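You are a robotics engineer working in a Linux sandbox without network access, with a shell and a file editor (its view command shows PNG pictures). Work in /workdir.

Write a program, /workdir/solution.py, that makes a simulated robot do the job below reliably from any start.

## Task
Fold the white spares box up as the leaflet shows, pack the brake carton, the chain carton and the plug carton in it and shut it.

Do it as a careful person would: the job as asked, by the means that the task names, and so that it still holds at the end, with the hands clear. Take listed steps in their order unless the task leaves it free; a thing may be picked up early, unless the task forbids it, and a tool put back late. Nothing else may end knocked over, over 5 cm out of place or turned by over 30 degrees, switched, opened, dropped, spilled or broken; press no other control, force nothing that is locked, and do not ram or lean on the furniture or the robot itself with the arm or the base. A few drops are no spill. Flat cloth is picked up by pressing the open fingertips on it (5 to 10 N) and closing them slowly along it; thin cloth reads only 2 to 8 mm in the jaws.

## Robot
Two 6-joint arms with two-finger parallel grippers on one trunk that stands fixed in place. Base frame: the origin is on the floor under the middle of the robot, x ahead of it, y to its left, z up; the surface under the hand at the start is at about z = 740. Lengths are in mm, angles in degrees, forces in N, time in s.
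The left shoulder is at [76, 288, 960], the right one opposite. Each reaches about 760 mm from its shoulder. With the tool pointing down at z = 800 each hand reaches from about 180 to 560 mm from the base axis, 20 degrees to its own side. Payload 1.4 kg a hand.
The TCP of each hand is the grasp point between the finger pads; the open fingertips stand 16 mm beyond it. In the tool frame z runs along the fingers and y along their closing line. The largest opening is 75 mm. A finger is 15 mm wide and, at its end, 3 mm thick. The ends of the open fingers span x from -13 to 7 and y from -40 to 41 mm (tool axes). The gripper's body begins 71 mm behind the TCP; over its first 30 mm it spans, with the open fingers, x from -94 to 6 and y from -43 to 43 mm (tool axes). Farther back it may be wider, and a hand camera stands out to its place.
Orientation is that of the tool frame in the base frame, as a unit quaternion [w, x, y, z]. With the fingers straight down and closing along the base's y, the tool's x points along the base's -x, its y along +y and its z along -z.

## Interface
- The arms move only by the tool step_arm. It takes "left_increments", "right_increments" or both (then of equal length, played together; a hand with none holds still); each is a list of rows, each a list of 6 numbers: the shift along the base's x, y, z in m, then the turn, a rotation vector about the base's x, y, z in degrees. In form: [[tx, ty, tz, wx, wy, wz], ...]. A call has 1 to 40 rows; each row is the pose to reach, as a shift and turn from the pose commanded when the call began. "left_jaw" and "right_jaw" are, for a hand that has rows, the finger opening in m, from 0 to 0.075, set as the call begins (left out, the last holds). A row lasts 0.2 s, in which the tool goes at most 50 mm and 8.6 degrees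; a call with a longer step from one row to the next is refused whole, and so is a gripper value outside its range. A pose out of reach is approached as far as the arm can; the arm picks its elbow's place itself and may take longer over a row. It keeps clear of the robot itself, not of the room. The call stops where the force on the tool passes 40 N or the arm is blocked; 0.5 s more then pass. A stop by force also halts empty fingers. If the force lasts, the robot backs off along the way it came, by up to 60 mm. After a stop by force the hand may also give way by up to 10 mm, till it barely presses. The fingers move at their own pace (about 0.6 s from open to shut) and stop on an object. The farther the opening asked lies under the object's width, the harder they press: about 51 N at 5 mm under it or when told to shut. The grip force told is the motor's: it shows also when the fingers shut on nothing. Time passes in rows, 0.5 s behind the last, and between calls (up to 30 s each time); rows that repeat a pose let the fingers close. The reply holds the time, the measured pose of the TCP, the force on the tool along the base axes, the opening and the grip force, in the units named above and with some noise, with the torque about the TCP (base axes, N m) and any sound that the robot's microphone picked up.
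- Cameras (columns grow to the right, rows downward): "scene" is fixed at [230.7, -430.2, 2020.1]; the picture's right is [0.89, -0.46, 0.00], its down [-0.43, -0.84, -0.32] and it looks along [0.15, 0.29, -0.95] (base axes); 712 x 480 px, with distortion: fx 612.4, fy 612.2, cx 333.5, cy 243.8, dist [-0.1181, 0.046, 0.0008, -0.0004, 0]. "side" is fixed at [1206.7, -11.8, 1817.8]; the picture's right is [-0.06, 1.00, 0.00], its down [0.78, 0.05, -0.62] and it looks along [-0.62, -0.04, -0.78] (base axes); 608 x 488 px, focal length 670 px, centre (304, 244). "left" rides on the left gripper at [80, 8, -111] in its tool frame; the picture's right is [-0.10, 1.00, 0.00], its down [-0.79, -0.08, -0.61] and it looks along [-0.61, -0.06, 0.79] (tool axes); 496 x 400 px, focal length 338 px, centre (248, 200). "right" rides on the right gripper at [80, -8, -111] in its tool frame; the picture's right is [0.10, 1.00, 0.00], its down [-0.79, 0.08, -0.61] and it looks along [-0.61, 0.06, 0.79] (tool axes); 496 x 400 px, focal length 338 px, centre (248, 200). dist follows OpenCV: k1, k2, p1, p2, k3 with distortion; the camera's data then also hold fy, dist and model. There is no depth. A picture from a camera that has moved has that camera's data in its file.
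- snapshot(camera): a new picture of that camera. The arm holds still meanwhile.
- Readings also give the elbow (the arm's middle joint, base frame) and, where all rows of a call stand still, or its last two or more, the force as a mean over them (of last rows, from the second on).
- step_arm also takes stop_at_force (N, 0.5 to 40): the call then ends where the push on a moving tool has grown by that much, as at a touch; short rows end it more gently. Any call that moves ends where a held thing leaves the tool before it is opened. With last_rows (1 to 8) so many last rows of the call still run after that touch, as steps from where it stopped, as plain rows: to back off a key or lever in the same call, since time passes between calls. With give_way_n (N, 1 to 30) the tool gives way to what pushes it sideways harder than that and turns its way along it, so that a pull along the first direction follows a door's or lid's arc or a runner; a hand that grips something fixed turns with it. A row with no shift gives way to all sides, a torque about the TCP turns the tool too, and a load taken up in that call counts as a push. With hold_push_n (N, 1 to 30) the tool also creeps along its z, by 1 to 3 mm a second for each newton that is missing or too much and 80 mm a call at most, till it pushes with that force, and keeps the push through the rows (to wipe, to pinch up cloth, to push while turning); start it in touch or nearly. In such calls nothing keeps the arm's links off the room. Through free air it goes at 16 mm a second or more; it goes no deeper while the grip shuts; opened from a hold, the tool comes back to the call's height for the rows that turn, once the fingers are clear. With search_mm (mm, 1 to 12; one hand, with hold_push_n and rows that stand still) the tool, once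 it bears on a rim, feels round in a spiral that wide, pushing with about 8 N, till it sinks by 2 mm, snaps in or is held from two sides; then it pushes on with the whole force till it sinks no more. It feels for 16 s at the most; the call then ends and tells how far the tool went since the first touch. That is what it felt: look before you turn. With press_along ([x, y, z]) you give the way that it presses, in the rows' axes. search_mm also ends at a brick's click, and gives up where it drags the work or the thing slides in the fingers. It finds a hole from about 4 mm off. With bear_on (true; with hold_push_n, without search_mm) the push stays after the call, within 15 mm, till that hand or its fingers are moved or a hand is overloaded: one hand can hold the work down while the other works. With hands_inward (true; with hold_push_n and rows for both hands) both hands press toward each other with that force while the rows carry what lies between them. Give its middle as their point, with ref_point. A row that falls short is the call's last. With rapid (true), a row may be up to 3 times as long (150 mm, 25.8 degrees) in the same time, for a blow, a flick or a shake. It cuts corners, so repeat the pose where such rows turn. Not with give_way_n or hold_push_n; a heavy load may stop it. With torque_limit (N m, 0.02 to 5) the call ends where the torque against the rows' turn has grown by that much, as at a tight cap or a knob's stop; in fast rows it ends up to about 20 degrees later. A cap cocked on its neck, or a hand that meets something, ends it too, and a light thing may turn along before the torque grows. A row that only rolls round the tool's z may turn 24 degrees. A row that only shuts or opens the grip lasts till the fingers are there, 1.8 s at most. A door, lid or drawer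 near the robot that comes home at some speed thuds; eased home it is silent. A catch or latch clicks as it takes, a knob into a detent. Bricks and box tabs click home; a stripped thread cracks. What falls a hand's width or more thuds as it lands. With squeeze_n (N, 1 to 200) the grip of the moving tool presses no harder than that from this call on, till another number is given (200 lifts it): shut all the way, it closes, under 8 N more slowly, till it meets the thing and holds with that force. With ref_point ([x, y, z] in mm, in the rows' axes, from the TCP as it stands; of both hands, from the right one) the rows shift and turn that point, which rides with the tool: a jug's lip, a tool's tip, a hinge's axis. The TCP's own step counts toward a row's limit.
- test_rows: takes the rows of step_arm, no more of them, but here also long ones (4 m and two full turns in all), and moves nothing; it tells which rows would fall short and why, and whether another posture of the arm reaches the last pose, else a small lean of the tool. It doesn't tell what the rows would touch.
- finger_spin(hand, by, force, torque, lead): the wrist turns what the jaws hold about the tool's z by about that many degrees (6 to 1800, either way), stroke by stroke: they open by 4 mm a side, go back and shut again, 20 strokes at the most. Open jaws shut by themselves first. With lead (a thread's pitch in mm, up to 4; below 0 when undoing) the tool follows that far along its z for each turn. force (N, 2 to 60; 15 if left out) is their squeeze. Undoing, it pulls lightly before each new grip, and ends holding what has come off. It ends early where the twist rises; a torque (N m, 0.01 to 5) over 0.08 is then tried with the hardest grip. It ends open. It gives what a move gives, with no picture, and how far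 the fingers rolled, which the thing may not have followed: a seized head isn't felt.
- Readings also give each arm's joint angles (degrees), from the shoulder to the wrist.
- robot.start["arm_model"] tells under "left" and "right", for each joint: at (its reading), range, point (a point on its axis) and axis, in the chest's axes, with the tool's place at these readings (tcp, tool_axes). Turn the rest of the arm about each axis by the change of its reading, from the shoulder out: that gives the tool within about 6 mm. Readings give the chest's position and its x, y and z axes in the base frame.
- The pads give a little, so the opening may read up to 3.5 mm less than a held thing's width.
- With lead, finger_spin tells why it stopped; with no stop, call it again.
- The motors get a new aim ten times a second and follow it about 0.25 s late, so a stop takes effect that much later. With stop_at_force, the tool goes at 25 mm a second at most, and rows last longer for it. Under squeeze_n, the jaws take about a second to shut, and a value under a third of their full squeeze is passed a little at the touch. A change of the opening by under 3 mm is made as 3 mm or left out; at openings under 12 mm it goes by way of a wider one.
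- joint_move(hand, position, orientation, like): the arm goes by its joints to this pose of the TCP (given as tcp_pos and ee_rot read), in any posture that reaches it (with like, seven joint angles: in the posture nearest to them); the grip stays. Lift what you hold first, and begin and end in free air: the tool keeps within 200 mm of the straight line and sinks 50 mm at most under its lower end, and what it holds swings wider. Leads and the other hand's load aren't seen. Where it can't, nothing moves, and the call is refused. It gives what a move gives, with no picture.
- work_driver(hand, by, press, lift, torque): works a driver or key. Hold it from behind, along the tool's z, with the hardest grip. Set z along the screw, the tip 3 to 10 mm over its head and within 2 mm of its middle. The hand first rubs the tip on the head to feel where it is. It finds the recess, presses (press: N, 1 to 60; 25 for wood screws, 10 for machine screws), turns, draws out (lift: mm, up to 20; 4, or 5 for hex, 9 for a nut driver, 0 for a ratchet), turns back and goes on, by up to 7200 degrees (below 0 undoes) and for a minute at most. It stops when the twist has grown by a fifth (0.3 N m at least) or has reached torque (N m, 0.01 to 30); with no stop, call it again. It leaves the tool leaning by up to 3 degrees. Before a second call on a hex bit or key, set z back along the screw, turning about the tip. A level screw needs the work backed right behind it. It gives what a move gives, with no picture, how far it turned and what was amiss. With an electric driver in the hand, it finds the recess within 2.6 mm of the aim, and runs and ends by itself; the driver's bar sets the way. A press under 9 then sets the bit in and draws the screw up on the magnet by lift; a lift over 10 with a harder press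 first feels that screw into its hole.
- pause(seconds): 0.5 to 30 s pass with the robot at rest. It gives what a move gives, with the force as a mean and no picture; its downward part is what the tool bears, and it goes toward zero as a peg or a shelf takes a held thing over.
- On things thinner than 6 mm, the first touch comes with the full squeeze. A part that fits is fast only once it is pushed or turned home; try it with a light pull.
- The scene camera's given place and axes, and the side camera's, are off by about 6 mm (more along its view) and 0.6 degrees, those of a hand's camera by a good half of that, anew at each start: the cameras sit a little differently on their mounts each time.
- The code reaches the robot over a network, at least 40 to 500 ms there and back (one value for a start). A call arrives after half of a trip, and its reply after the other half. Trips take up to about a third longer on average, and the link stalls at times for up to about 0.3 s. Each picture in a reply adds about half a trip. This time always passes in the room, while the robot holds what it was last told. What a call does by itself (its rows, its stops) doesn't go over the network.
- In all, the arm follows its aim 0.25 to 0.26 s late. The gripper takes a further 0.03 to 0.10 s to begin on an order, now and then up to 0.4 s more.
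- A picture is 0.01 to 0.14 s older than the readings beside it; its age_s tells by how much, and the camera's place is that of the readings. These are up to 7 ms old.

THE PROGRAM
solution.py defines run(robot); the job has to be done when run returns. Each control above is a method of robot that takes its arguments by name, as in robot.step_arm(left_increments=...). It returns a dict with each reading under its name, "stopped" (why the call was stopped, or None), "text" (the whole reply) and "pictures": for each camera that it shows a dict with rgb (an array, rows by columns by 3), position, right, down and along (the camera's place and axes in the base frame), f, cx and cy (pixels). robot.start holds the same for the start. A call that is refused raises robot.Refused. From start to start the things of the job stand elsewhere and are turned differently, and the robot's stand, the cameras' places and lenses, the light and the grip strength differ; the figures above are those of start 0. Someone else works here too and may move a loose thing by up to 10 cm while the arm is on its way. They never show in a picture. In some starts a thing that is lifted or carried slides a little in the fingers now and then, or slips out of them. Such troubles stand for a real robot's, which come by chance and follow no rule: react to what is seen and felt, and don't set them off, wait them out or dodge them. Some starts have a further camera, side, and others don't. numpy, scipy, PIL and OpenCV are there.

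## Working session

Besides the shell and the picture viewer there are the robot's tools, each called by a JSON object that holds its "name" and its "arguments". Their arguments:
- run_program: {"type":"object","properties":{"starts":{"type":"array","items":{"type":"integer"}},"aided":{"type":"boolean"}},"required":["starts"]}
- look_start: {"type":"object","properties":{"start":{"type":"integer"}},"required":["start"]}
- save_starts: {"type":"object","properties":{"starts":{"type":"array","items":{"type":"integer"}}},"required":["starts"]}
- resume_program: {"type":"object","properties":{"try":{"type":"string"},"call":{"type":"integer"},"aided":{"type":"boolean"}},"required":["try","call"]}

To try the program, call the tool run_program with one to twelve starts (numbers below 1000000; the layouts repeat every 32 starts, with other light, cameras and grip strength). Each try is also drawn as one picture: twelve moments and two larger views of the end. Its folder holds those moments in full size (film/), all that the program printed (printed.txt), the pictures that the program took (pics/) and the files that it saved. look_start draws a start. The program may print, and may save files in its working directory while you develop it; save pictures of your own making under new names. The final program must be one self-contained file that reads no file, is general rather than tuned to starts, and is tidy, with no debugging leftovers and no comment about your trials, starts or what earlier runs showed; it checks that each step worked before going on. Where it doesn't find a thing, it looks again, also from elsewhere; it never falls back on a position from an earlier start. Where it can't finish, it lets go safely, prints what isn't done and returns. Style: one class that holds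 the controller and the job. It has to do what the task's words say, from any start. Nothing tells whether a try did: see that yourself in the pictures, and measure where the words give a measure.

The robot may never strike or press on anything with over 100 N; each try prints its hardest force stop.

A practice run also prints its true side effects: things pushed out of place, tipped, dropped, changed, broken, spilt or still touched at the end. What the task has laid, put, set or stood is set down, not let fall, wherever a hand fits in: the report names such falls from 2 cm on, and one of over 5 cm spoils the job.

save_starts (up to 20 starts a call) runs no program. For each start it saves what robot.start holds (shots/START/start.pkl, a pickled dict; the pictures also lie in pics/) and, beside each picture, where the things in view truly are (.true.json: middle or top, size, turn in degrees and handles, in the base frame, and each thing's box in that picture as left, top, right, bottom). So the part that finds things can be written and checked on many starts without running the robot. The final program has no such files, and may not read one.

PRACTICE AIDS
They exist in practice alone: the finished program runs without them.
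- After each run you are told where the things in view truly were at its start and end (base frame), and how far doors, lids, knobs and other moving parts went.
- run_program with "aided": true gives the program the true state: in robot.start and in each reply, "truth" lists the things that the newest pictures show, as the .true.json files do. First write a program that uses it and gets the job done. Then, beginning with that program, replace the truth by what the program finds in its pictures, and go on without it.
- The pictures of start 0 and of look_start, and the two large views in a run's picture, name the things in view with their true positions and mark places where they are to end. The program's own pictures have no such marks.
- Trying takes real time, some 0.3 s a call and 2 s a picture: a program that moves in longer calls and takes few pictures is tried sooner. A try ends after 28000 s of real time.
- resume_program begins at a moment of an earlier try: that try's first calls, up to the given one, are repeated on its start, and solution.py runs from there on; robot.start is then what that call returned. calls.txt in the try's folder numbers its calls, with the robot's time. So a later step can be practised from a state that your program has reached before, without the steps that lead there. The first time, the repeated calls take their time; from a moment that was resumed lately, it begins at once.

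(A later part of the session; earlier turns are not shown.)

```bash
cd /workdir && cat dev/d_core.py
```

```text
# ---------------------------------------------------------------- the job

HANDS = ('left', 'right')
OTHER = {'left': 'right', 'right': 'left'}
TWISTS = {'left': (-80, 80), 'right': (-100, 95)}
ERRORS = {'left': slice(0, 14), 'right': slice(14, 28)}
PLACE = slice(28, 31)
PARKED = {'left': (vec(280, 480, 1000), tool(40)), 'right': (vec(280, -450, 1000), tool(-30))}
SIDES = ('left side', 'right side')
SHUT_FINGERS = np.array([(x, sign * y, z) for x, y, z in ((6, 3, 0), (-6, 3, 0), (6, 9, -21), (-24, 6, -21)) for sign in (-1, 1)], float)
WALL = 48.0
SQUARE = 4.0
BOARD = vec(160, 280)
NEAR, FAR = 235.0, 672.0
OPEN = 75.0
DOWN = [0, 0, -1]


class Unfinished(Exception):
    pass


class BoxFolder:
    def __init__(self, robot):
        self.robot, self.reply = robot, robot.start
        self.arms = {hand: arm_of(robot.start, hand) for hand in HANDS}
        self.state = np.zeros(31)
        self.covariance = np.diag(np.r_[ERROR_SPREAD, ERROR_SPREAD, 15, 15, 3] ** 2)
        self.angles = dict.fromkeys(CREASES, 0.0)
        self.doubts = dict.fromkeys(CREASES, 0.0)
        self.mounts = {hand: [] for hand in HANDS}
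        self.aims = {hand: self.pose(hand) for hand in HANDS}

    # ------------------------------------------------------------ readings

    def call(self, control, **arguments):
        reply = getattr(self.robot, control)(**arguments)
        self.reply = {**self.reply, **reply}
        return reply

    def read_pose(self, hand):
        return vec(*self.reply[hand + '_tcp_pos']), from_quaternion(self.reply[hand + '_ee_rot'])

    def joints(self, hand):
        return vec(*self.reply[hand + '_joint angles'])[JOINTS]

    def pose(self, hand, state=None):
        """Where the hand truly is, as far as its errors are known."""
        place, rot = self.read_pose(hand)
        shift, tilt = hand_error(self.arms[hand], self.joints(hand), (self.state if state is None else state)[ERRORS[hand]])
        return place + shift, tilt @ rot

    def as_read(self, hand, pose):
        """What the hand reads when it truly is at a pose."""
        arm, errors = self.arms[hand], self.state[ERRORS[hand]]
        shift, tilt = hand_error(arm, inverse(arm, pose)[0] - errors[:6], errors)
        return pose[0] - shift, tilt.T @ pose[1]

    def reaches(self, hand, pose, margin=3.0):
        return inverse(self.arms[hand], self.as_read(hand, pose), margin)[1] < 1

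    def width(self, hand):
        return self.reply[hand + '_width']

    def force(self, hand):
        return vec(*self.reply[hand + '_contact_force'])

    # ------------------------------------------------------------ the box

    def blank(self, state=None):
        x, y, yaw = (self.state if state is None else state)[PLACE]
        return SimpleNamespace(rot=turn(EZ, yaw), origin=vec(x, y, TABLE), angles=dict(self.angles))

    def world(self, point):
        blank = self.blank()
        return blank.origin + blank.rot @ vec(*point)

    def at(self, point, axes, finger=0.0):
        """The pose that puts a fingertip (finger: its place along the tool's y) at a point; all in the box frame."""
        return self.world(point - axes @ vec(0, finger, TIP)), self.blank().rot @ axes

    def tip(self, hand, finger=0.0):
        """Where a fingertip is, in the box frame."""
        blank, (place, rot) = self.blank(), self.pose(hand)
        return (place + rot @ vec(0, finger, TIP) - blank.origin) @ blank.rot

    def disturbed(self, shift=4.0, angle=2.0):
        self.covariance[PLACE, PLACE] += np.diag(vec(shift, shift, angle) ** 2)

    def expect(self, doubt, angles):
        self.angles.update(angles)
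        self.doubts.update(dict.fromkeys(angles, doubt))

    # ------------------------------------------------------------ moving

    def move(self, hand, *poses, speed=40.0, spin=8.0, rest=0, jaw=None, **options):
        """Lead a hand through true poses (speed and spin per row); tells whether it was stopped."""
        keys = [self.as_read(hand, pose) for pose in (self.aims[hand], *poses)]
        rows = []
        for (place, rot), (next_place, next_rot) in zip(keys, keys[1:]):
            swing = rotvec(next_rot @ rot.T)
            count = int(np.ceil(max(np.linalg.norm(next_place - place) / speed, np.linalg.norm(swing) / spin, 0.01)))
            rows += [(place + share * (next_place - place), matrix(share * swing) @ rot) for share in np.arange(1, count + 1) / count]
        rows += [keys[-1]] * rest
        if jaw is not None:
            options[hand + '_jaw'] = float(np.clip(jaw, 0, OPEN)) / 1000
        place, rot = keys[0]
        for first in range(0, len(rows), 40):
            part = rows[first:first + 40]
            options[hand + '_increments'] = [[*map(float, (p - place) / 1000), *map(float, rotvec(r @ rot.T))] for p, r in part]
            reply = self.call('step_arm', **options)
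            if reply['stopped'] or 'out of reach' in reply['text']:
                self.aims[hand] = self.pose(hand)
                return True
            place, rot = part[-1]
        if 'hold_push_n' in options:
            self.aims[hand] = self.pose(hand)
        elif poses:
            self.aims[hand] = poses[-1]
        return False

    def allowed(self, hand, poses):
        """Whether the robot would lead a hand through these poses."""
        (place, rot), *keys = (self.as_read(hand, pose) for pose in (self.aims[hand], *poses))
        rows = [[*map(float, (p - place) / 1000), *map(float, rotvec(r @ rot.T))] for p, r in keys]
        return 'short' not in self.call('test_rows', **{hand + '_increments': rows})['text']

    def settle(self, hand, pose, within=1.0, tries=3):
        """Bring a free hand to a pose by its readings; tells how far off it stays."""
        for attempt in range(tries + 1):
            now = self.pose(hand)
            miss = max(np.linalg.norm(pose[0] - now[0]), np.linalg.norm(rotvec(pose[1] @ now[1].T)))
            if miss < within or attempt == tries:
                break
            self.aims[hand] = now
            self.move(hand, pose)
        self.aims[hand] = pose
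        return miss

    def steer(self, hand, poses, jaws=None, most=12.0):
        """Lead a hand through poses one by one, and make up at each for what it trails (by most at the most)."""
        ahead = np.zeros(3)
        for pose, jaw in zip(poses, jaws or [None] * len(poses)):
            place, rot = self.aims[hand]
            wanted = ahead + 0.8 * (place - self.pose(hand)[0])
            wanted *= most / max(most, np.linalg.norm(wanted))
            self.aims[hand], ahead = (place - wanted + ahead, rot), wanted
            if self.move(hand, pose, speed=6, spin=4, jaw=jaw):
                return True
            self.log('steer', hand, finger=self.width(hand) / 2)
        self.aims[hand] = self.aims[hand][0] + ahead, self.aims[hand][1]
        return False

    # ------------------------------------------------------------ looking

    def hand_view(self, hand):
        """A new picture of a hand's camera, put where the camera truly is."""
        view = view_of(self.call('snapshot', camera=hand)['pictures'][hand])
        read_place, read_rot = self.read_pose(hand)
        width = self.width(hand)
        if width > 40 and len(self.mounts[hand]) < 9:
            offset = mount_offset(view, read_place, read_rot, width)
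            self.mounts[hand] += [] if offset is None else [offset]
        place, rot = self.pose(hand)
        mount = np.median(self.mounts[hand], 0) if self.mounts[hand] else np.zeros(3)
        view.eye = place + rot @ ((view.eye - read_place) @ read_rot + mount)
        view.axes = rot @ read_rot.T @ view.axes
        for owner in HANDS:
            place, rot = self.pose(owner)
            bodies = [finger_body(self.width(owner), sign) for sign in (-1, 1)] + [PALM] + ([] if owner == hand else [WRIST])
            for body in bodies:
                points = place + body @ rot.T
                if owner == hand or ((points - view.eye) @ view.axes[:, 2]).min() > 20:
                    hide(view, points, 6)
        return view

    def look(self, hand, guesses=({},)):
        """Fit the box in a hand's picture, and learn from it the box's place, its creases and the hand's errors."""
        view = self.hand_view(hand)
        place, rot = self.pose(hand)
        self.covariance[ERRORS[hand], ERRORS[hand]] += np.diag(np.r_[np.zeros(3), np.full(3, 0.1), np.zeros(5), np.full(3, 0.3)] ** 2)
        used = np.r_[ERRORS[hand], PLACE]

        def misfit(state, seen):
            blank, (hand_place, hand_rot) = self.blank(state), self.pose(hand, state)
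            in_box = blank.origin + blank.rot @ seen.rot.T @ (place - seen.origin)
            return np.r_[rotvec(hand_rot @ rot.T @ seen.rot @ blank.rot.T), hand_place - in_box]

        def slopes(state, seen):
            result, now = np.zeros((6, len(state))), misfit(state, seen)
            for i in used:
                result[:, i] = (misfit(state + 0.01 * np.eye(len(state))[i], seen) - now) / 0.01
            return result

        slope = slopes(self.state, self.blank())
        spread = 1.5 * np.sqrt(np.diag(slope @ self.covariance @ slope.T)) + vec(1, 1, 1, 2, 2, 2)
        loose = {name: doubt for name, doubt in self.doubts.items() if doubt > 0}
        fit = fit_blank(view, self.blank(), place, spread, loose, guesses)
        self.report(hand, view, fit)
        if fit is None or fit.found < 25 or fit.share < 0.6:
            return None
        noise = fit.covariance[:6, :6] + np.diag(vec(0.15, 0.15, 0.15, 0.4, 0.4, 0.4) ** 2)
        state, miss = self.state, misfit(self.state, fit.blank)
        surprise = miss @ np.linalg.solve(slope @ self.covariance @ slope.T + noise, miss)
        if surprise > 15:
            self.disturbed(0.5 * np.linalg.norm(miss[3:5]), 0.5 * abs(miss[2]))
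            noise = noise * max(1.0, miss @ np.linalg.solve(slope @ self.covariance @ slope.T + noise, miss) / 10)
        for _ in range(2):
            gain = self.covariance @ slope.T @ np.linalg.inv(slope @ self.covariance @ slope.T + noise)
            state = self.state - gain @ (misfit(state, fit.blank) + slope @ (self.state - state))
            last, slope = slope, slopes(state, fit.blank)
        aims = {owner: self.as_read(owner, self.aims[owner]) for owner in HANDS}
        self.state, self.covariance = state, self.covariance - gain @ last @ self.covariance
        for owner, (aim_place, aim_rot) in aims.items():
            shift, tilt = hand_error(self.arms[owner], self.joints(owner), state[ERRORS[owner]])
            self.aims[owner] = aim_place + shift, tilt @ aim_rot
        for name, variance in zip(loose, np.diag(fit.covariance)[6:]):
            if fit.support[name] >= 4:
                self.angles[name], self.doubts[name] = fit.blank.angles[name], max(np.sqrt(variance), 3.0)
        return fit
```

```bash
cd /workdir && cat dev/e_job1.py
```

```text
    def radial(self, hand, place):
        return bearing(place - self.arms[hand].points[0])

    def leaning(self, hand, place, rot, least=0, most=50):
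        """The pose with the least forward lean about the fingertips at which the hand reaches a place."""
        tip = place + TIP * rot[:, 2]
        for lean in range(least, most + 1, 5):
            leaned = turn(polar(self.radial(hand, place) - 90), lean) @ rot
            if self.reaches(hand, (tip - TIP * leaned[:, 2], leaned), 11):
                break
        return tip - TIP * leaned[:, 2], leaned

    def way_over(self, hand, pose, height):
        """Poses that lead a hand to above a pose, with the fingertips no lower than height."""
        def raised(place, rot):
            return self.leaning(hand, place + EZ * max(0.0, TABLE + height + TIP - place[2]), rot)

        way = [raised(*self.aims[hand]), raised(*pose)]
        twists = [wrap(bearing(-rot[:, 0]) - self.radial(hand, place)) for place, rot in way]
        if abs(twists[0] - twists[1]) > 100:
            middle = (way[0][0] + way[1][0]) / 2
            way.insert(1, self.leaning(hand, middle, tool(self.radial(hand, middle) + np.mean(twists))))
        return way

    def travel(self, hand, pose, height=110.0, jaw=None):
        return self.move(hand, *self.way_over(hand, pose, height), pose, jaw=jaw, squeeze_n=200)

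    def study(self, hand, spot=(0, 0, 0)):
        """Look at a spot of the box in several postures, to learn the hand's errors."""
        centre = self.world(spot)
        heading = self.radial(hand, centre)
        for height, back, pitch, roll in ((140, 40, 0, 0), (95, 20, 10, 30), (95, 20, 10, -30), (90, 0, 35, 0)):
            rot = tool(heading, pitch, roll)
            place = centre + height * EZ - back * polar(heading) - TIP * rot[:, 2]
            self.travel(hand, self.leaning(hand, place, rot), height=90, jaw=OPEN)
            self.look(hand)

    def lift_off(self, hand, rise=30.0, **options):
        """Take a pressing hand up into free air, where its readings tell its aim again."""
        place, rot = self.aims[hand]
        self.move(hand, (place + rise * EZ, rot), speed=15, **options)
        self.aims[hand] = self.pose(hand)

    def survey(self, hand, spot=(-60, 0), guesses=({},)):
        """Look at the box from above a spot and, if that fails, from higher up."""
        for rise in (50, 130):
            place = self.world((*spot, self.clear_height() + rise + TIP))
            self.travel(hand, self.leaning(hand, place, tool(self.radial(hand, place))), height=self.clear_height() + 15, jaw=OPEN)
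            if self.look(hand, guesses):
                return
            self.disturbed(25, 6)
            self.doubts = {name: 1.5 * doubt for name, doubt in self.doubts.items()}
        raise Unfinished('the box is lost from sight')

    def check(self, hand, guesses=({},)):
        """Look at the box from where the hand is and, if that fails, from above its middle."""
        if not self.look(hand, guesses):
            self.disturbed(15, 4)
            self.survey(hand, guesses=guesses)

    # ------------------------------------------------------------ the side walls

    def astride(self, name, side, pitch=0.0):
        """Poses of jaws that stand across the crease of a side wall.

        The function returned takes a point (out from the crease, up from the table), the roll of the hand in the sense
        of the fold, and which place between the fingertips (out from their middle) is to be at that point."""
        _, point, outward, _ = PANELS[name]
        outward = vec(*outward, 0)
        upright = tool(bearing(outward) - 90 * side, pitch)

        def pose(out, up, roll=0.0, finger=0.0):
            return self.at(vec(*point, 0) + out * outward + up * EZ, turn(np.cross(outward, EZ), roll) @ upright, side * finger)
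        return pose

    def best_astride(self, hand, name, level, furthest):
        """The way to stand across a crease that rolls furthest from a level roll, and how far that is."""
        choices = []
        for side in (1, -1):
            for pitch in (0, 12, -12, 24, -24):
                pose, reached = self.astride(name, side, pitch), None
                for roll in np.linspace(level, furthest, 6):
                    if not self.reaches(hand, pose(18, 12, roll)):
                        break
                    reached = roll
                if reached is not None:
                    choices.append((abs(reached - level) - 0.2 * abs(pitch), reached, pose))
        if not choices:
            raise Unfinished(f'the {name} is out of reach')
        return max(choices, key=lambda choice: choice[0])[1:]

    def prise_up(self, hand, name):
        """One fingertip pins the floor at the crease, the other takes the wall's edge, and the hand rolls the wall up."""
        roll, pose = self.best_astride(hand, name, -3, 36)
        self.travel(hand, pose(10, 70), height=70, jaw=OPEN)
        self.check(hand)
        span = WALL * np.cos(np.radians(self.angles[name]))
        press = dict(hold_push_n=23, bear_on=True, press_along=DOWN)
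        self.move(hand, pose(span / 2, 25, -2.7), pose(span / 2, 6, -2.7), speed=20, jaw=span + 12, squeeze_n=200)
        self.settle(hand, pose(span / 2, 6, -2.7))
        self.move(hand, pose(span / 2, -8, -2.7), speed=2, stop_at_force=5)
        self.move(hand, rest=1, jaw=span)
        self.move(hand, rest=5, **press)
        self.move(hand, rest=1, jaw=10, squeeze_n=13, **press)
        self.log('squeeze', hand)
        place, rot = self.aims[hand]
        outward = self.blank().rot @ vec(*PANELS[name][2], 0)
        pivot = place + TIP * rot[:, 2] - outward * (self.width(hand) / 2 + 3)

        def rolled(angle):
            swing = turn(np.cross(outward, EZ), angle)
            return pivot + swing @ (place - pivot) - (3 + 0.2 * angle) * outward, swing @ rot

        self.move(hand, *map(rolled, np.linspace(0, roll + 3, 6)), speed=6, spin=3, **press)
        self.call('pause', seconds=1.5)
        self.log(f'roll {roll:.0f}', hand)
        self.lift_off(hand, 40, jaw=self.width(hand) + 12, squeeze_n=200)
        self.move(hand, pose(0, 90), jaw=OPEN)
        before = self.angles[name]
        self.expect(10, {name: before + 12})
        self.disturbed(10, 4)
        self.check(hand, ({}, {name: before}))

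    def pinch(self, hand, name, pose, roll):
        """Take a raised side wall by its faces; the hand's roll sets the wall at 90 degrees plus roll."""
        wall, across, fingers = (polar(angle)[:2] for angle in (self.angles[name], roll, 90 + roll))
        skew = 24 * wall @ across
        jaw = abs(skew) + 19
        middle = 24 * wall + (0, CARD / 2) + skew / 2 * across
        middle = middle + fingers * max(0.0, 4 - middle[1] + jaw / 2 * abs(across[1])) / fingers[1]
        self.travel(hand, pose(*middle + 60 * fingers, roll), height=self.clear_height(), jaw=jaw)
        self.move(hand, pose(*middle + 28 * fingers, roll))
        self.settle(hand, pose(*middle + 28 * fingers, roll), within=1.5)
        self.move(hand, pose(*middle, roll), speed=10)
        self.move(hand, rest=1, jaw=0, squeeze_n=200)
        self.log('pinched', hand)
        self.disturbed(3, 2)
        return 0.2 < self.width(hand) < 7

    @staticmethod
    def wall_grip(roll):
        """Where the fingertips hold a side wall (out from its crease, up from the table)."""
        return 22 * polar(90 + roll)[:2] + (0, CARD / 2 - 1)

    def swing_wall(self, hand, pose, start, end):
        self.move(hand, *(pose(*self.wall_grip(roll), roll) for roll in np.linspace(start, end, 6)), spin=6)

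    def release_wall(self, hand, name, pose, roll, angle):
        self.move(hand, rest=1, jaw=44, squeeze_n=200)
        self.move(hand, pose(*self.wall_grip(roll) + 40 * polar(90 + roll)[:2], roll), pose(0, 100), jaw=44)
        self.move(hand, rest=1, jaw=OPEN)
        self.log('let go')
        self.expect(12, {name: angle})
        self.disturbed(6, 3)
        self.check(hand, ({}, {name: angle - 25}))

    def bend_wall(self, name):
        """Pinch a raised side wall and bend it far over, so that it springs back to square."""
        start, pose = float(np.clip(self.angles[name] - 70, -32, 0)), self.astride(name, -PANELS[name][2][0])
        held = self.pinch('left', name, pose, start)
        if held:
            self.swing_wall('left', pose, start, 62)
            self.call('pause', seconds=2)
            self.settle('left', pose(*self.wall_grip(62), 62), within=2, tries=1)
            self.call('pause', seconds=4)
            self.log(f'over {start:.0f}', 'left')
            self.swing_wall('left', pose, 62, 0)
            self.expect(10, {ear: -12 for ear in CREASES if PANELS[ear][0] == name})
        self.release_wall('left', name, pose, 0 if held else start, 87 if held else self.angles[name])

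    # ------------------------------------------------------------ moving the box

    def clearance(self, points, place, far):
        """How far the box at a place (x, y, yaw) keeps from the board and from the borders of the free table."""
        points = vec(*place[:2], 0) + points @ turn(EZ, place[2]).T
        on_board = np.abs((points - self.board.centre) @ turn(EZ, self.board.yaw))[:, :2] - BOARD / 2
        return min(on_board.max(1).min(), far - points[:, 0].max(), points[:, 0].min() - 125, 640 - points[:, 1].max())

    def free_place(self, x, y, yaw):
        """The place nearest to the given one, further to the left, that is clear of the board."""
        points = card_points(self.angles)
        return next((vec(x, y + extra, yaw) for extra in range(0, 160, 5) if self.clearance(points, (x, y + extra, yaw), 2000) > 18),
                    vec(x, y + 160, yaw))

    def way_to(self, goal):
        """Places that lead the box to a goal over the free table."""
        points, start = card_points(self.angles), self.state[PLACE].copy()
        far = max(FAR + 20, (start[0] + (points @ turn(EZ, start[2]).T)[:, 0]).max() + 15)
        first = self.clearance(points, start, far)

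        def through(*stops):
            stops = [start, *stops, goal]
            return np.vstack([np.linspace(a, b, 2 + int(np.abs((b - a) * (0.04, 0.04, 0.15)).max()))[1:] for a, b in zip(stops, stops[1:])])

        def cost(way):
            tight = min(self.clearance(points, place, far) for place in way)
            return 50 * max(0.0, min(first, 15) - tight) + np.linalg.norm(np.diff(np.vstack([start, way])[:, :2], axis=0), axis=1).sum()

        ways = [through()]
        for x in (310, 350, 390, 430):
            for y in (170, 230, 290):
                ways += [through(vec(x, y, start[2])), through(vec(x, y, start[2]), vec(x, y, goal[2]))]
        return min(ways, key=cost)

    def slide(self, hand, way):
        """Slide the box along places; the wall in the hand is lifted a little meanwhile."""
        blank, (place, rot) = self.blank(), self.pose(hand)
        self.aims[hand] = place, rot

        def held(rise):
            swing = self.blank().rot @ blank.rot.T
            return self.blank().origin + swing @ (place - blank.origin) + rise * EZ, swing @ rot

        poses = [held(10), *(held(10) for self.state[PLACE] in way)]
        self.move(hand, *poses, speed=20, spin=5)
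        self.settle(hand, poses[-1], within=3, tries=2)
        self.move(hand, held(1))
        self.log(f'carried {self.state[PLACE]}', hand)

    def carry(self, hand, goal, walls=SIDES, sides=(1, -1)):
        """Take the box by a raised side wall and slide it to a goal (x, y, yaw), with new grips as the wrist needs them."""
        for _ in range(4):
            if np.abs((self.state[PLACE] - goal) / (15, 15, 6)).max() < 1:
                return
            way, start, choices = self.way_to(goal), self.state[PLACE].copy(), []
            for name in walls:
                roll = float(np.clip(self.angles[name] - 70, -32, SQUARE))
                for side, pitch in ((side, pitch) for side in sides for pitch in (0, 20, -20) if self.angles[name] > 18):
                    pose = self.astride(name, side, pitch)
                    if not self.reaches(hand, pose(*self.wall_grip(roll), roll)):
                        continue
                    poses = []
                    for self.state[PLACE] in way:
                        poses.append(pose(*self.wall_grip(SQUARE), SQUARE))
                        if not self.reaches(hand, poses[-1]) or poses[-1][0][0] < NEAR:
                            poses.pop()
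                            break
                    self.state[PLACE] = start
                    choices.append((len(poses) - abs(pitch) / 30, name, pose, roll, poses))
            _, name, pose, roll, poses = max(choices, key=lambda choice: choice[0], default=(0, 0, 0, 0, []))
            if not poses:
                raise Unfinished('the box cannot be moved to where both hands reach it')
            if self.pinch(hand, name, pose, roll):
                self.swing_wall(hand, pose, roll, SQUARE)
                roll = SQUARE
                self.slide(hand, way[:len(poses)])
            self.release_wall(hand, name, pose, roll, max(self.angles[name], 40))

    def clear_height(self):
        """A height at which the fingertips pass over the box."""
        return 30 + card_points(self.angles)[:, 2].max()

    def raise_side(self, name):
        for _ in range(9):
            if self.angles[name] > 27:
                return
            self.prise_up('left', name)
        raise Unfinished(f'the {name} does not come up')

    def fold_sides(self):
        self.raise_side('left side')
        self.carry('left', self.free_place(350, 255, -78))
        for name in SIDES:
            self.raise_side(name)
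            for _ in range(3):
                if self.angles[name] < 83:
                    self.bend_wall(name)
```

```bash
cd /workdir && cat dev/e_job2.py dev/e_job3.py dev/z_dev.py dev/x1.py dev/x2.py dev/x3.py mk.sh
```

```text
    # ------------------------------------------------------------ one hand pins the card

    def park(self, hand):
        self.travel(hand, PARKED[hand], height=self.clear_height() + 30)

    def press(self, hand, force, rows):
        """Build up a force (base axes) on what the fingertips touch, and keep it."""
        way = unit(give(self.arms[hand], self.joints(hand), force))
        self.move(hand, rest=rows, hold_push_n=float(force @ way), bear_on=True, press_along=way.tolist())

    def pin(self, hand, spot, lean, toward, twist, force=15):
        """Press a spot of the card on the table with the shut fingertips, and keep it pressed.

        The fingers lean toward, and the hand is twisted to, bearings that count from the arm's own."""
        tip = self.world((*spot, CARD))
        radial = self.radial(hand, tip)
        rot = turn(polar(radial + toward - 90), lean) @ tool(radial + twist)
        place = tip - TIP * rot[:, 2]
        self.travel(hand, (place + (self.clear_height() - CARD) * EZ, rot), height=self.clear_height() + 20, jaw=0)
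        self.settle(hand, self.aims[hand], within=3, tries=1)
        self.move(hand, (place + 12 * EZ, rot), speed=20)
        self.move(hand, (place - 20 * EZ, rot), speed=4, stop_at_force=6)
        self.press(hand, -force * EZ, 8)
        self.log('pinned', hand)
        self.disturbed(8, 2)

    def unpin(self, hand):
        self.lift_off(hand, 35)
        self.disturbed(6, 2)
        self.park(hand)

    # ------------------------------------------------------------ the ears

    def ear_pose(self, hand, name, facing, angle, rise=0.0):
        """The pose in which a hand's shut fingers stand behind an ear that is folded to an angle.

        As far as the wrist lets it, the hand's front faces the ear's end (facing 1) or its crease (-1)."""
        _, point, outward, _ = PANELS[name]
        (rot, shift), (square, _) = (panel_frames({**self.angles, name: a})[name] for a in (angle, 90))
        touch = self.world(rot @ vec(np.sign(OUTLINES[name][0, 0]) * 143, point[1] + 42 * outward[1], -CARD / 2) + shift)
        along, square, inward = (self.blank().rot @ v for v in (rot @ vec(*outward, 0), square @ vec(*outward, 0), rot[:, 2]))
        radial = self.radial(hand, touch)
        twist = wrap(bearing(square) + 90 - 90 * facing - radial) + wrap(bearing(along) - bearing(square))
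        _, axes = self.leaning(hand, touch - 12 * inward + (rise - 5) * EZ, tool(radial + np.clip(twist, *TWISTS[hand])), 20)
        corners = SHUT_FINGERS @ axes.T
        lead = corners[np.argmax(corners @ inward)]
        tip = touch - (lead @ inward) * inward - 0.5 * (lead @ along) * along + (rise - 21) * EZ
        return tip - TIP * axes[:, 2], axes

    def fold_ear(self, hand, name, facing, view):
        """Sweep an ear round far past square, so that it stays folded; the other hand holds the box."""
        def behind(angle, rise=0.0):
            return self.ear_pose(hand, name, facing, angle, rise)

        self.survey(hand, view)
        start, wall = self.angles[name] - 20, PANELS[name][0]
        self.travel(hand, behind(start, 40), height=90, jaw=0)
        self.settle(hand, behind(start, 40), within=2, tries=2)
        self.move(hand, behind(start, -6), speed=15)
        self.log('ear start', hand)
        self.move(hand, *(behind(angle, np.interp(angle, (60, 120), (-6, 0))) for angle in np.linspace(start, 146, 11)), speed=15)
        self.settle(hand, behind(146), within=2, tries=1)
        self.call('pause', seconds=4)
        self.log('ear over', hand, OTHER[hand])
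        self.move(hand, behind(120), behind(100), behind(80, 10), behind(70, 75), speed=20)
        self.expect(12, {name: 78})
        self.expect(5, {wall: self.angles[wall]})
        self.disturbed(6, 2)
        self.survey(hand, view, ({}, {name: 45}))
        self.log('ear done')

    def fold_front_ears(self):
        for name, place, view in (('left front ear', (455, 240, -15), (0, -140)), ('right front ear', (410, 245, -37), (50, -130))):
            self.carry('left', self.free_place(*place), ['left side'])
            if not self.mounts['right']:
                self.park('left')
                self.study('right', (10, -125, 0))
            self.pin('left', (0, 50), 15, -90, -30, 18)
            self.fold_ear('right', name, -1, view)
            self.park('right')
            self.lift_off('left', 35)
    # ------------------------------------------------------------ the front wall

    def card(self, name, point, **angles):
        """Where a point of a panel (flat place, height over its mid-plane) is in the box frame."""
        rot, shift = panel_frames({**self.angles, **angles})[name]
        return rot @ vec(*point) + shift

    def swung(self, pose, point, axis, angle):
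        """A pose turned about a line of the box frame."""
        pivot, swing = self.world(point), turn(self.blank().rot @ axis, angle)
        return pivot + swing @ (pose[0] - pivot), swing @ pose[1]

    def crease_front(self):
        """Take the box by its right wall and tip it forward, so that the table bends the front wall up."""
        pose = self.astride('right side', 1)
        if self.pinch('left', 'right side', pose, SQUARE):
            place, rot = self.aims['left'] = self.pose('left')
            way = [self.swung((place + 2 * EZ, rot), (0, -76.5, 3), EX, angle) for angle in range(0, 61, 4)]
            while len(way) > 1 and not self.allowed('left', way):
                way.pop()
            self.move('left', *way, spin=5)
            self.call('pause', seconds=4)
            self.log(f'tipped {4 * len(way) - 4}', 'left')
            self.move('left', *way[::-1], (place, rot), spin=5)
            self.log('back', 'left')
            self.expect(15, {'front': 20})
        self.release_wall('left', 'right side', pose, SQUARE, 87)
        self.survey('left', (-60, -110), ({}, {'front': 5}))
        self.log('front')

    def front_pose(self, y, z, roll, finger):
        """The right hand across the front wall, with a place between its fingertips at (y, z)."""
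        return self.at((30, y, z), tool(0, 0, roll), finger)

    def roll_front(self):
        """The inner finger pushes the front panels up and over the ears; the outer one then backs the front wall."""
        def under(front, jaw, short=0.0):
            edge = self.card('inner', (0, -178, -CARD / 2), front=front)[1:]
            y, z = edge + (15 - short) * polar(-max(front, 66))[:2] - (3 + short / 2) * polar(40)[:2]
            return self.front_pose(y, z, 40, jaw / 2)

        def over(top, inner, low=None):
            tip = self.card('inner', (0, -163, -CARD / 2), front=90, top=top, inner=inner)[1:]
            span = 50 * polar(38)[:2] if low is None else tip - (-79, low)
            return self.front_pose(*tip - 3 * (top < 60) * unit(span), bearing(span), np.linalg.norm(span) / 2), np.linalg.norm(span)

        front = self.angles['front']
        self.travel('right', self.front_pose(-200, 50, 35, 0), height=self.clear_height(), jaw=0)
        self.settle('right', under(front - 12, 0), within=2)
        fronts = np.linspace(front, 88, 6)
        jaws = np.interp(fronts, (35, 65), (0, 50))
        self.steer('right', [under(*step) for step in zip(fronts, jaws)], list(jaws))
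        steps = [over(*step) for step in ((20, 0), (45, 0), (68, 0), (88, 2, 24), (90, 25, 20), (90, 45, 18), (90, 65, 17), (85, 85, 17))]
        self.steer('right', *map(list, zip(*steps)))
        self.steer('right', [self.front_pose(-73.5, 17, 0, 0)], [0])
        self.call('pause', seconds=2)
        self.log('shut', 'right')
        self.move('right', rest=2, jaw=40)
        self.move('right', self.front_pose(-73.5, 110, 0, 0), jaw=40)
        self.log('open', 'right')
    def report(self, hand, view, fit):
        pass


import pickle,base64,traceback
RESUME=None
np.set_printoptions(precision=1,suppress=True,linewidth=200)
SH={'left front ear':'lfe','right front ear':'rfe','left back ear':'lbe','right back ear':'rbe','left side':'ls','right side':'rs','front wall':'fw','wall top':'wt','inner wall':'iw','back wall':'bw','lid':'lid','left lid wing':'lw','right lid wing':'rw','lid flap':'flap'}
MY={'lfe':'left front ear','rfe':'right front ear','lbe':'left back ear','rbe':'right back ear','ls':'left side','rs':'right side','fw':'front','wt':'top','iw':'inner','bw':'back','lid':'lid','lw':'left wing','rw':'right wing','flap':'flap'}
def overlay(view,blank):
    im=view.rgb[...,::-1].astype(np.uint8).copy(); im[view.blind>0]//=2
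    for u,v in card_edges(view)[0]: im[int(round(v))%im.shape[0],int(round(u))%im.shape[1]]=(0,200,0)
    if blank is not None:
        for u,v in visible_rims(view,blank)[2]: cv2.circle(im,(int(round(u)),int(round(v))),1,(0,0,255),-1)
    return im
class Dev(BoxFolder):
    verbose=True
    def __init__(s,robot):
        s.T={}; s.ang={}; s.shown={}; s.n=0; s.calls=0; s.hist={}; s.note(robot.start)
        if RESUME is None: super().__init__(robot)
        else:
            s.__dict__.update(pickle.loads(base64.b64decode(RESUME))); s.robot=robot; s.reply={**s.reply,**robot.start}; [a.limits.__setitem__(2,ELBOW) for a in s.arms.values()]; s.note(robot.start)
    def keep(s):
        s.hist[s.calls]=pickle.dumps({k:(v if k!='reply' else {a:b for a,b in v.items() if a not in('pictures','truth')}) for k,v in s.__dict__.items() if k not in('robot','hist')})
    def finish(s):
        s.keep(); pickle.dump(s.hist,open('states.pkl','wb'))
    def note(s,r):
        for t in r.get('truth',[]) or []:
            s.T[t['name']]=t; n=t['name'].replace('white spares box ','')
            if n in SH: s.ang[SH[n]]=t['now']
    def call(s,control,**a):
        s.keep(); r=super().call(control,**a); s.note(r); s.calls+=1
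        x=[l for l in r['text'].split('\n') if l and not l.startswith(('clock','left_','right_','chest','left joints','right joints','truth','stops so far'))]
        if x and control not in('snapshot','test_rows'): print(f'   #{s.calls}',' | '.join(l.replace('the force on the tool changed by as much as was asked','touch').replace("; the commanded pose now lies on the row's line, as far along as the tool got",'').replace('out of reach, approached as far as the arm can','SHORT')[:120] for l in x))
        return r
    def truth_box(s):
        b=s.T['white spares box']; return vec(*b['centre'][:2],b['yaw'])
    def changed(s):
        o=' '.join(f'{k}={v:.0f}' for k,v in s.ang.items() if abs(v-s.shown.get(k,0))>0.9)
        for k,v in s.ang.items():
            if abs(v-s.shown.get(k,0))>0.9: s.shown[k]=v
        if 'white spares box' in s.T:
            b=(*s.truth_box().astype(int).tolist(),s.T['white spares box']['tilt'])
            if b!=s.shown.get('box'): s.shown['box']=b; o+=f' box{b}'
        return o
    def log(s,tag,*hands,finger=0):
        o=f"[{s.reply['clock']:.0f} #{s.calls}] {tag}:"
        for h in hands: o+=f" {h[0]} tip{s.tip(h,finger if h==hands[0] else 0)} F{(s.force(h)@s.blank().rot).round().astype(int)} w{s.width(h):.0f}"
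        print(o,s.changed())
    def report(s,hand,view,fit):
        s.n+=1; s.last=(fit.found,round(fit.share,2)) if fit else None; pickle.dump((view.rgb.astype(np.uint8),{k:v for k,v in view.__dict__.items() if k!='rgb'},s.state.copy(),dict(s.angles),dict(s.doubts),dict(s.ang)),open(f'view{s.calls:03d}.pkl','wb')); cv2.imwrite(f'look{s.calls:03d}.png',cv2.rotate(overlay(view,fit and fit.blank),cv2.ROTATE_180))
    def look(s,hand,guesses=({},)):
        before=s.state[PLACE].copy(); a0=dict(s.angles); fit=super().look(hand,guesses)
        if fit is None: print(f'   #{s.calls} look {hand[0]} FAILED',s.last); return fit
        if s.verbose: print(f'   #{s.calls} look {hand[0]} {fit.found}/{fit.share:.2f} moved{s.state[PLACE]-before}',' '.join(f"{k}={s.angles[m]:.0f}±{s.doubts[m]:.0f}({s.ang.get(k,-1):.0f})" for k,m in MY.items() if abs(s.angles[m]-a0[m])>3 or abs(s.angles[m]-s.ang.get(k,s.angles[m]))>4))
        return fit
def run(robot):
    s=Dev(robot)
    try: job(s)
    except Exception: print(traceback.format_exc()[-900:])
    s.finish()
def job(s):
    L='left'
    s.move('right',PARKED['right'])
    s.state[PLACE]=s.truth_box(); s.verbose=False
    b=s.T['spares board']; s.board=SimpleNamespace(centre=vec(*b['centre']),yaw=b['yaw'])
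    s.study(L)
    s.fold_sides(); s.log('sides')
    s.fold_front_ears()
    s.crease_front()
    s.pin('left',(-30,40),20,-125,0)
    s.survey('right',(40,-170))
    s.crease_inner()
def job(s):
    s.carry('left', s.free_place(380, 195, -40), ['left side'], [1])
    s.pin('left',(-30,40),20,-125,0,20)
    s.verbose=True
    s.survey('right',(40,-150)); s.log('ready')
    s.roll_front(); s.call('snapshot',camera='right')
import re
def job(s):
    s.move('right',PARKED['right']); s.move('left',PARKED['left'])
    first=True
    for hand,ys in (('left',(300,220,140,60,0)),('right',(0,80,160,240))):
      for y in ys:
        o=[]
        for tw,pitch in ((0,0),(90,0),(-90,0),(0,20),(90,20),(-90,20),(0,35)):
            p0,r0=s.read_pose(hand); xs=np.arange(330,120,-10); rows=[]
            for x in xs:
                p=vec(x,y,775); rad=s.radial(hand,p); r=turn(polar(rad-90),pitch)@tool(rad+tw)
                rows.append([*map(float,(p-p0)/1000),*map(float,rotvec(r@r0.T))])
            t=s.robot.test_rows(**{hand+'_increments':rows})['text']
            if first: print(t[:500]); first=False
            m=[l for l in t.split('\n') if 'row' in l]
            k=re.findall(r'row (\d+): ([a-z]+ ?[a-z0-9]* ?[a-z]*)',t)
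            o.append(','.join(f'{xs[int(a)-1]}{b[:9]}' for a,b in k[:1]) or t[:40])
        print(hand,y,o)
#!/bin/bash
# ./mk.sh xN.py [RUN CALL] -> solution.py (dev build, optionally with the state after that call)
cd /workdir/dev; cat a_geo.py b_pic.py c_arm.py d_core.py e_job*.py z_dev.py $1 > ../solution.py
if [ -n "$2" ]; then python3 - "$2" "$3" >> ../solution.py <<'P'
import sys,glob,pickle,base64
d=sorted(glob.glob('/workdir/runs/'+sys.argv[1]+'*'))[-1]
print('RESUME=%r'%base64.b64encode(pickle.load(open(d+'/states.pkl','rb'))[int(sys.argv[2])]))
P
fi
python3 -m py_compile ../solution.py
```

```bash
cd /workdir && cat dev/c_arm.py && cat runs/064*/printed.txt | tail -40 && ls runs | tail -5
```

```text
# ---------------------------------------------------------------- the arms

JOINTS = [0, 1, 3, 4, 5, 6]
STIFFNESS = vec(300, 300, 300, 20, 20, 20) * 1000
ELBOW = (24, 143)
TIP = 16.0
# What sets a hand off its readings: six joint offsets (degrees), the give of five joints (degrees per N m), a shift (mm).
ERROR_SPREAD = vec(0.5, 0.5, 0.5, 4, 4, 4, 0.3, 0.3, 1, 1, 1, 3.5, 3.5, 1.5)


def arm_of(start, hand):
    model = start['arm_model'][hand]
    chest, axes = vec(*start['chest position']), np.array(start['chest axes'], float)
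    limits = np.array(model['range'], float)[JOINTS]
    limits[2] = ELBOW
    return SimpleNamespace(home=vec(*model['at'])[JOINTS], limits=limits,
                           points=chest + np.array(model['point'])[JOINTS] @ axes, axes=unit(np.array(model['axis'])[JOINTS] @ axes),
                           tcp=chest + vec(*model['tcp']) @ axes,
                           rot=Rotation.from_matrix((np.array(model['tool_axes']) @ axes).T).as_matrix())


def forward(arm, joints):
    """The tool's place and axes, and the points and axes of the joints."""
    rot, shift, points, axes = np.eye(3), np.zeros(3), [], []
    for point, axis, angle in zip(arm.points, arm.axes, joints - arm.home):
        points.append(rot @ point + shift)
        axes.append(rot @ axis)
        rot = rot @ turn(axis, angle)
        shift = points[-1] - rot @ point
    return rot @ arm.tcp + shift, rot @ arm.rot, np.array(points), np.array(axes)


def inverse(arm, pose, margin=0.0):
    """Joint angles for a pose, and by how many millimetres they miss it."""
    heading, sense = bearing(pose[0] - arm.points[0]), np.sign(arm.axes[0, 2])
    joints = vec(sense * heading, 50, 70, 40, 90, -sense * np.clip(wrap(bearing(-pose[1][:, 0]) - heading), -110, 110))
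    for _ in range(40):
        place, rot, points, axes = forward(arm, joints)
        miss = np.r_[pose[0] - place, 3.5 * rotvec(pose[1] @ rot.T)]
        if np.linalg.norm(miss) < 0.1:
            break
        slopes = np.r_[np.radians(np.cross(axes, place - points)).T, 3.5 * axes.T]
        step = slopes.T @ np.linalg.solve(slopes @ slopes.T + 0.008 * np.eye(6), miss)
        joints = np.clip(joints + step * min(1, 20 / np.abs(step).max()), arm.limits[:, 0] + margin, arm.limits[:, 1] - margin)
    return joints, np.linalg.norm(miss)


def give(arm, joints, force):
    """How far the soft joints let the fingertips yield to a force."""
    place, rot, points, axes = forward(arm, joints)
    levers = np.cross(axes, place + TIP * rot[:, 2] - points)
    return levers.T @ (levers @ force / STIFFNESS)


def hand_error(arm, joints, errors):
    """The shift and the rotation that take the read pose of a hand to its true pose."""
    def bent(angles):
        place, rot, points, axes = forward(arm, angles)
        masses = [(0.6, points[1:3].mean(0), 1), (0.8, points[2:4].mean(0), 2), (0.45, points[3], 2), (0.4, points[4], 3),
                  (0.4, points[5], 4), (0.7, (points[5] + place) / 2, 5)]
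        load = vec(*(sum(mass * (centre - points[i]) for mass, centre, link in masses if link >= i) @ np.cross(axes[i], EZ)
                     for i in range(1, 6))) * 0.00981
        true_place, true_rot, _, _ = forward(arm, angles + errors[:6] + np.r_[0, errors[6:11] * load])
        return true_place - place, true_rot @ rot.T

    shift, rot = bent(joints)
    return shift - bent(arm.home)[0] + errors[11:], rot


[356 #218] pinched: l tip[-99.2   1.7  26.7] F[-1  0  2] w2 fw=28 lfe=90 ls=92 box(414, 234, -36, 0)
[360 #222] carried [380. 210. -40.]: l tip[-94.8   1.2  29.6] F[-4 -3  4] w2 lfe=87 box(383, 202, -39, 1)
[363 #225] let go: lfe=83 ls=89 box(384, 202, -39, 0)
   #229 stopped in row 6 (left hand): touch
[372 #230] pinned: l tip[-29.6  41.7   1.8] F[ 0  0 18] w0  box(383, 202, -39, 0)
   #232 look r 121/0.90 moved[ 2.  -0.2 -0.4] ls=85±3(89) fw=28±3(28)
[376 #232] ready: 
   #233 right hand SHORT: row 14 (row 14: the arm would meet the robot's body; short by 7.0 mm and 10.0 degrees)
   #234 right hand SHORT: row 1 (row 1: the arm would meet the robot's body; short by 18.0 mm and 8.0 degrees)
   #235 right hand SHORT: row 1 (row 1: the arm would meet the robot's body; short by 15.0 mm and 7.0 degrees)
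   #236 right hand SHORT: row 1 (row 1: the arm would meet the robot's body; short by 18.0 mm and 7.0 degrees)
[384 #237] steer: r tip[  27.8 -170.2  100.7] F[ 1 -1 -3] w0 
[385 #238] steer: r tip[  27.7 -158.6  120.3] F[ 0  0 -5] w10 
[386 #239] steer: r tip[  23.9 -149.5  137.6] F[ 0  1 -5] w29 
[387 #240] steer: r tip[  22.8 -136.6  152.2] F[ 1 -1 -1] w49 
[388 #241] steer: r tip[  21.9 -118.4  160.4] F[ 0 -4  2] w49 
[389 #242] steer: r tip[  22.5 -101.3  162.2] F[ 0 -3  2] w49 
[390 #243] steer: r tip[ 23.4 -83.5 162. ] F[ 0 -4  1] w49 
[392 #244] steer: r tip[ 22.9 -70.4 153.6] F[ 0 -3  2] w49 
[393 #245] steer: r tip[ 22.9 -59.1 141.7] F[-1 -4  3] w49 
[394 #246] steer: r tip[ 22.1 -54.4 128.4] F[ 0 -4  1] w49 
[395 #247] steer: r tip[ 23.4 -53.1 110.2] F[ 0  1 -1] w42 
[396 #248] steer: r tip[ 24.2 -56.7 100.8] F[ 0 -4  0] w34 
[397 #249] steer: r tip[ 25.2 -62.9  91.6] F[-1 -4 -1] w24 
[398 #250] steer: r tip[ 25.8 -69.6  86.7] F[ 0 -1  2] w16 
[399 #251] steer: r tip[ 28.1 -77.8  79.7] F[-1 -6  1] w0 
[401 #252] shut: r tip[ 28.1 -77.6  80. ] F[ 0 -4  0] w0 
[404 #254] open: r tip[ 28.9 -80.2 178.9] F[ 0  0 -2] w40 
060_start4
061_start4
062_start4
063_start4
064_start4
```

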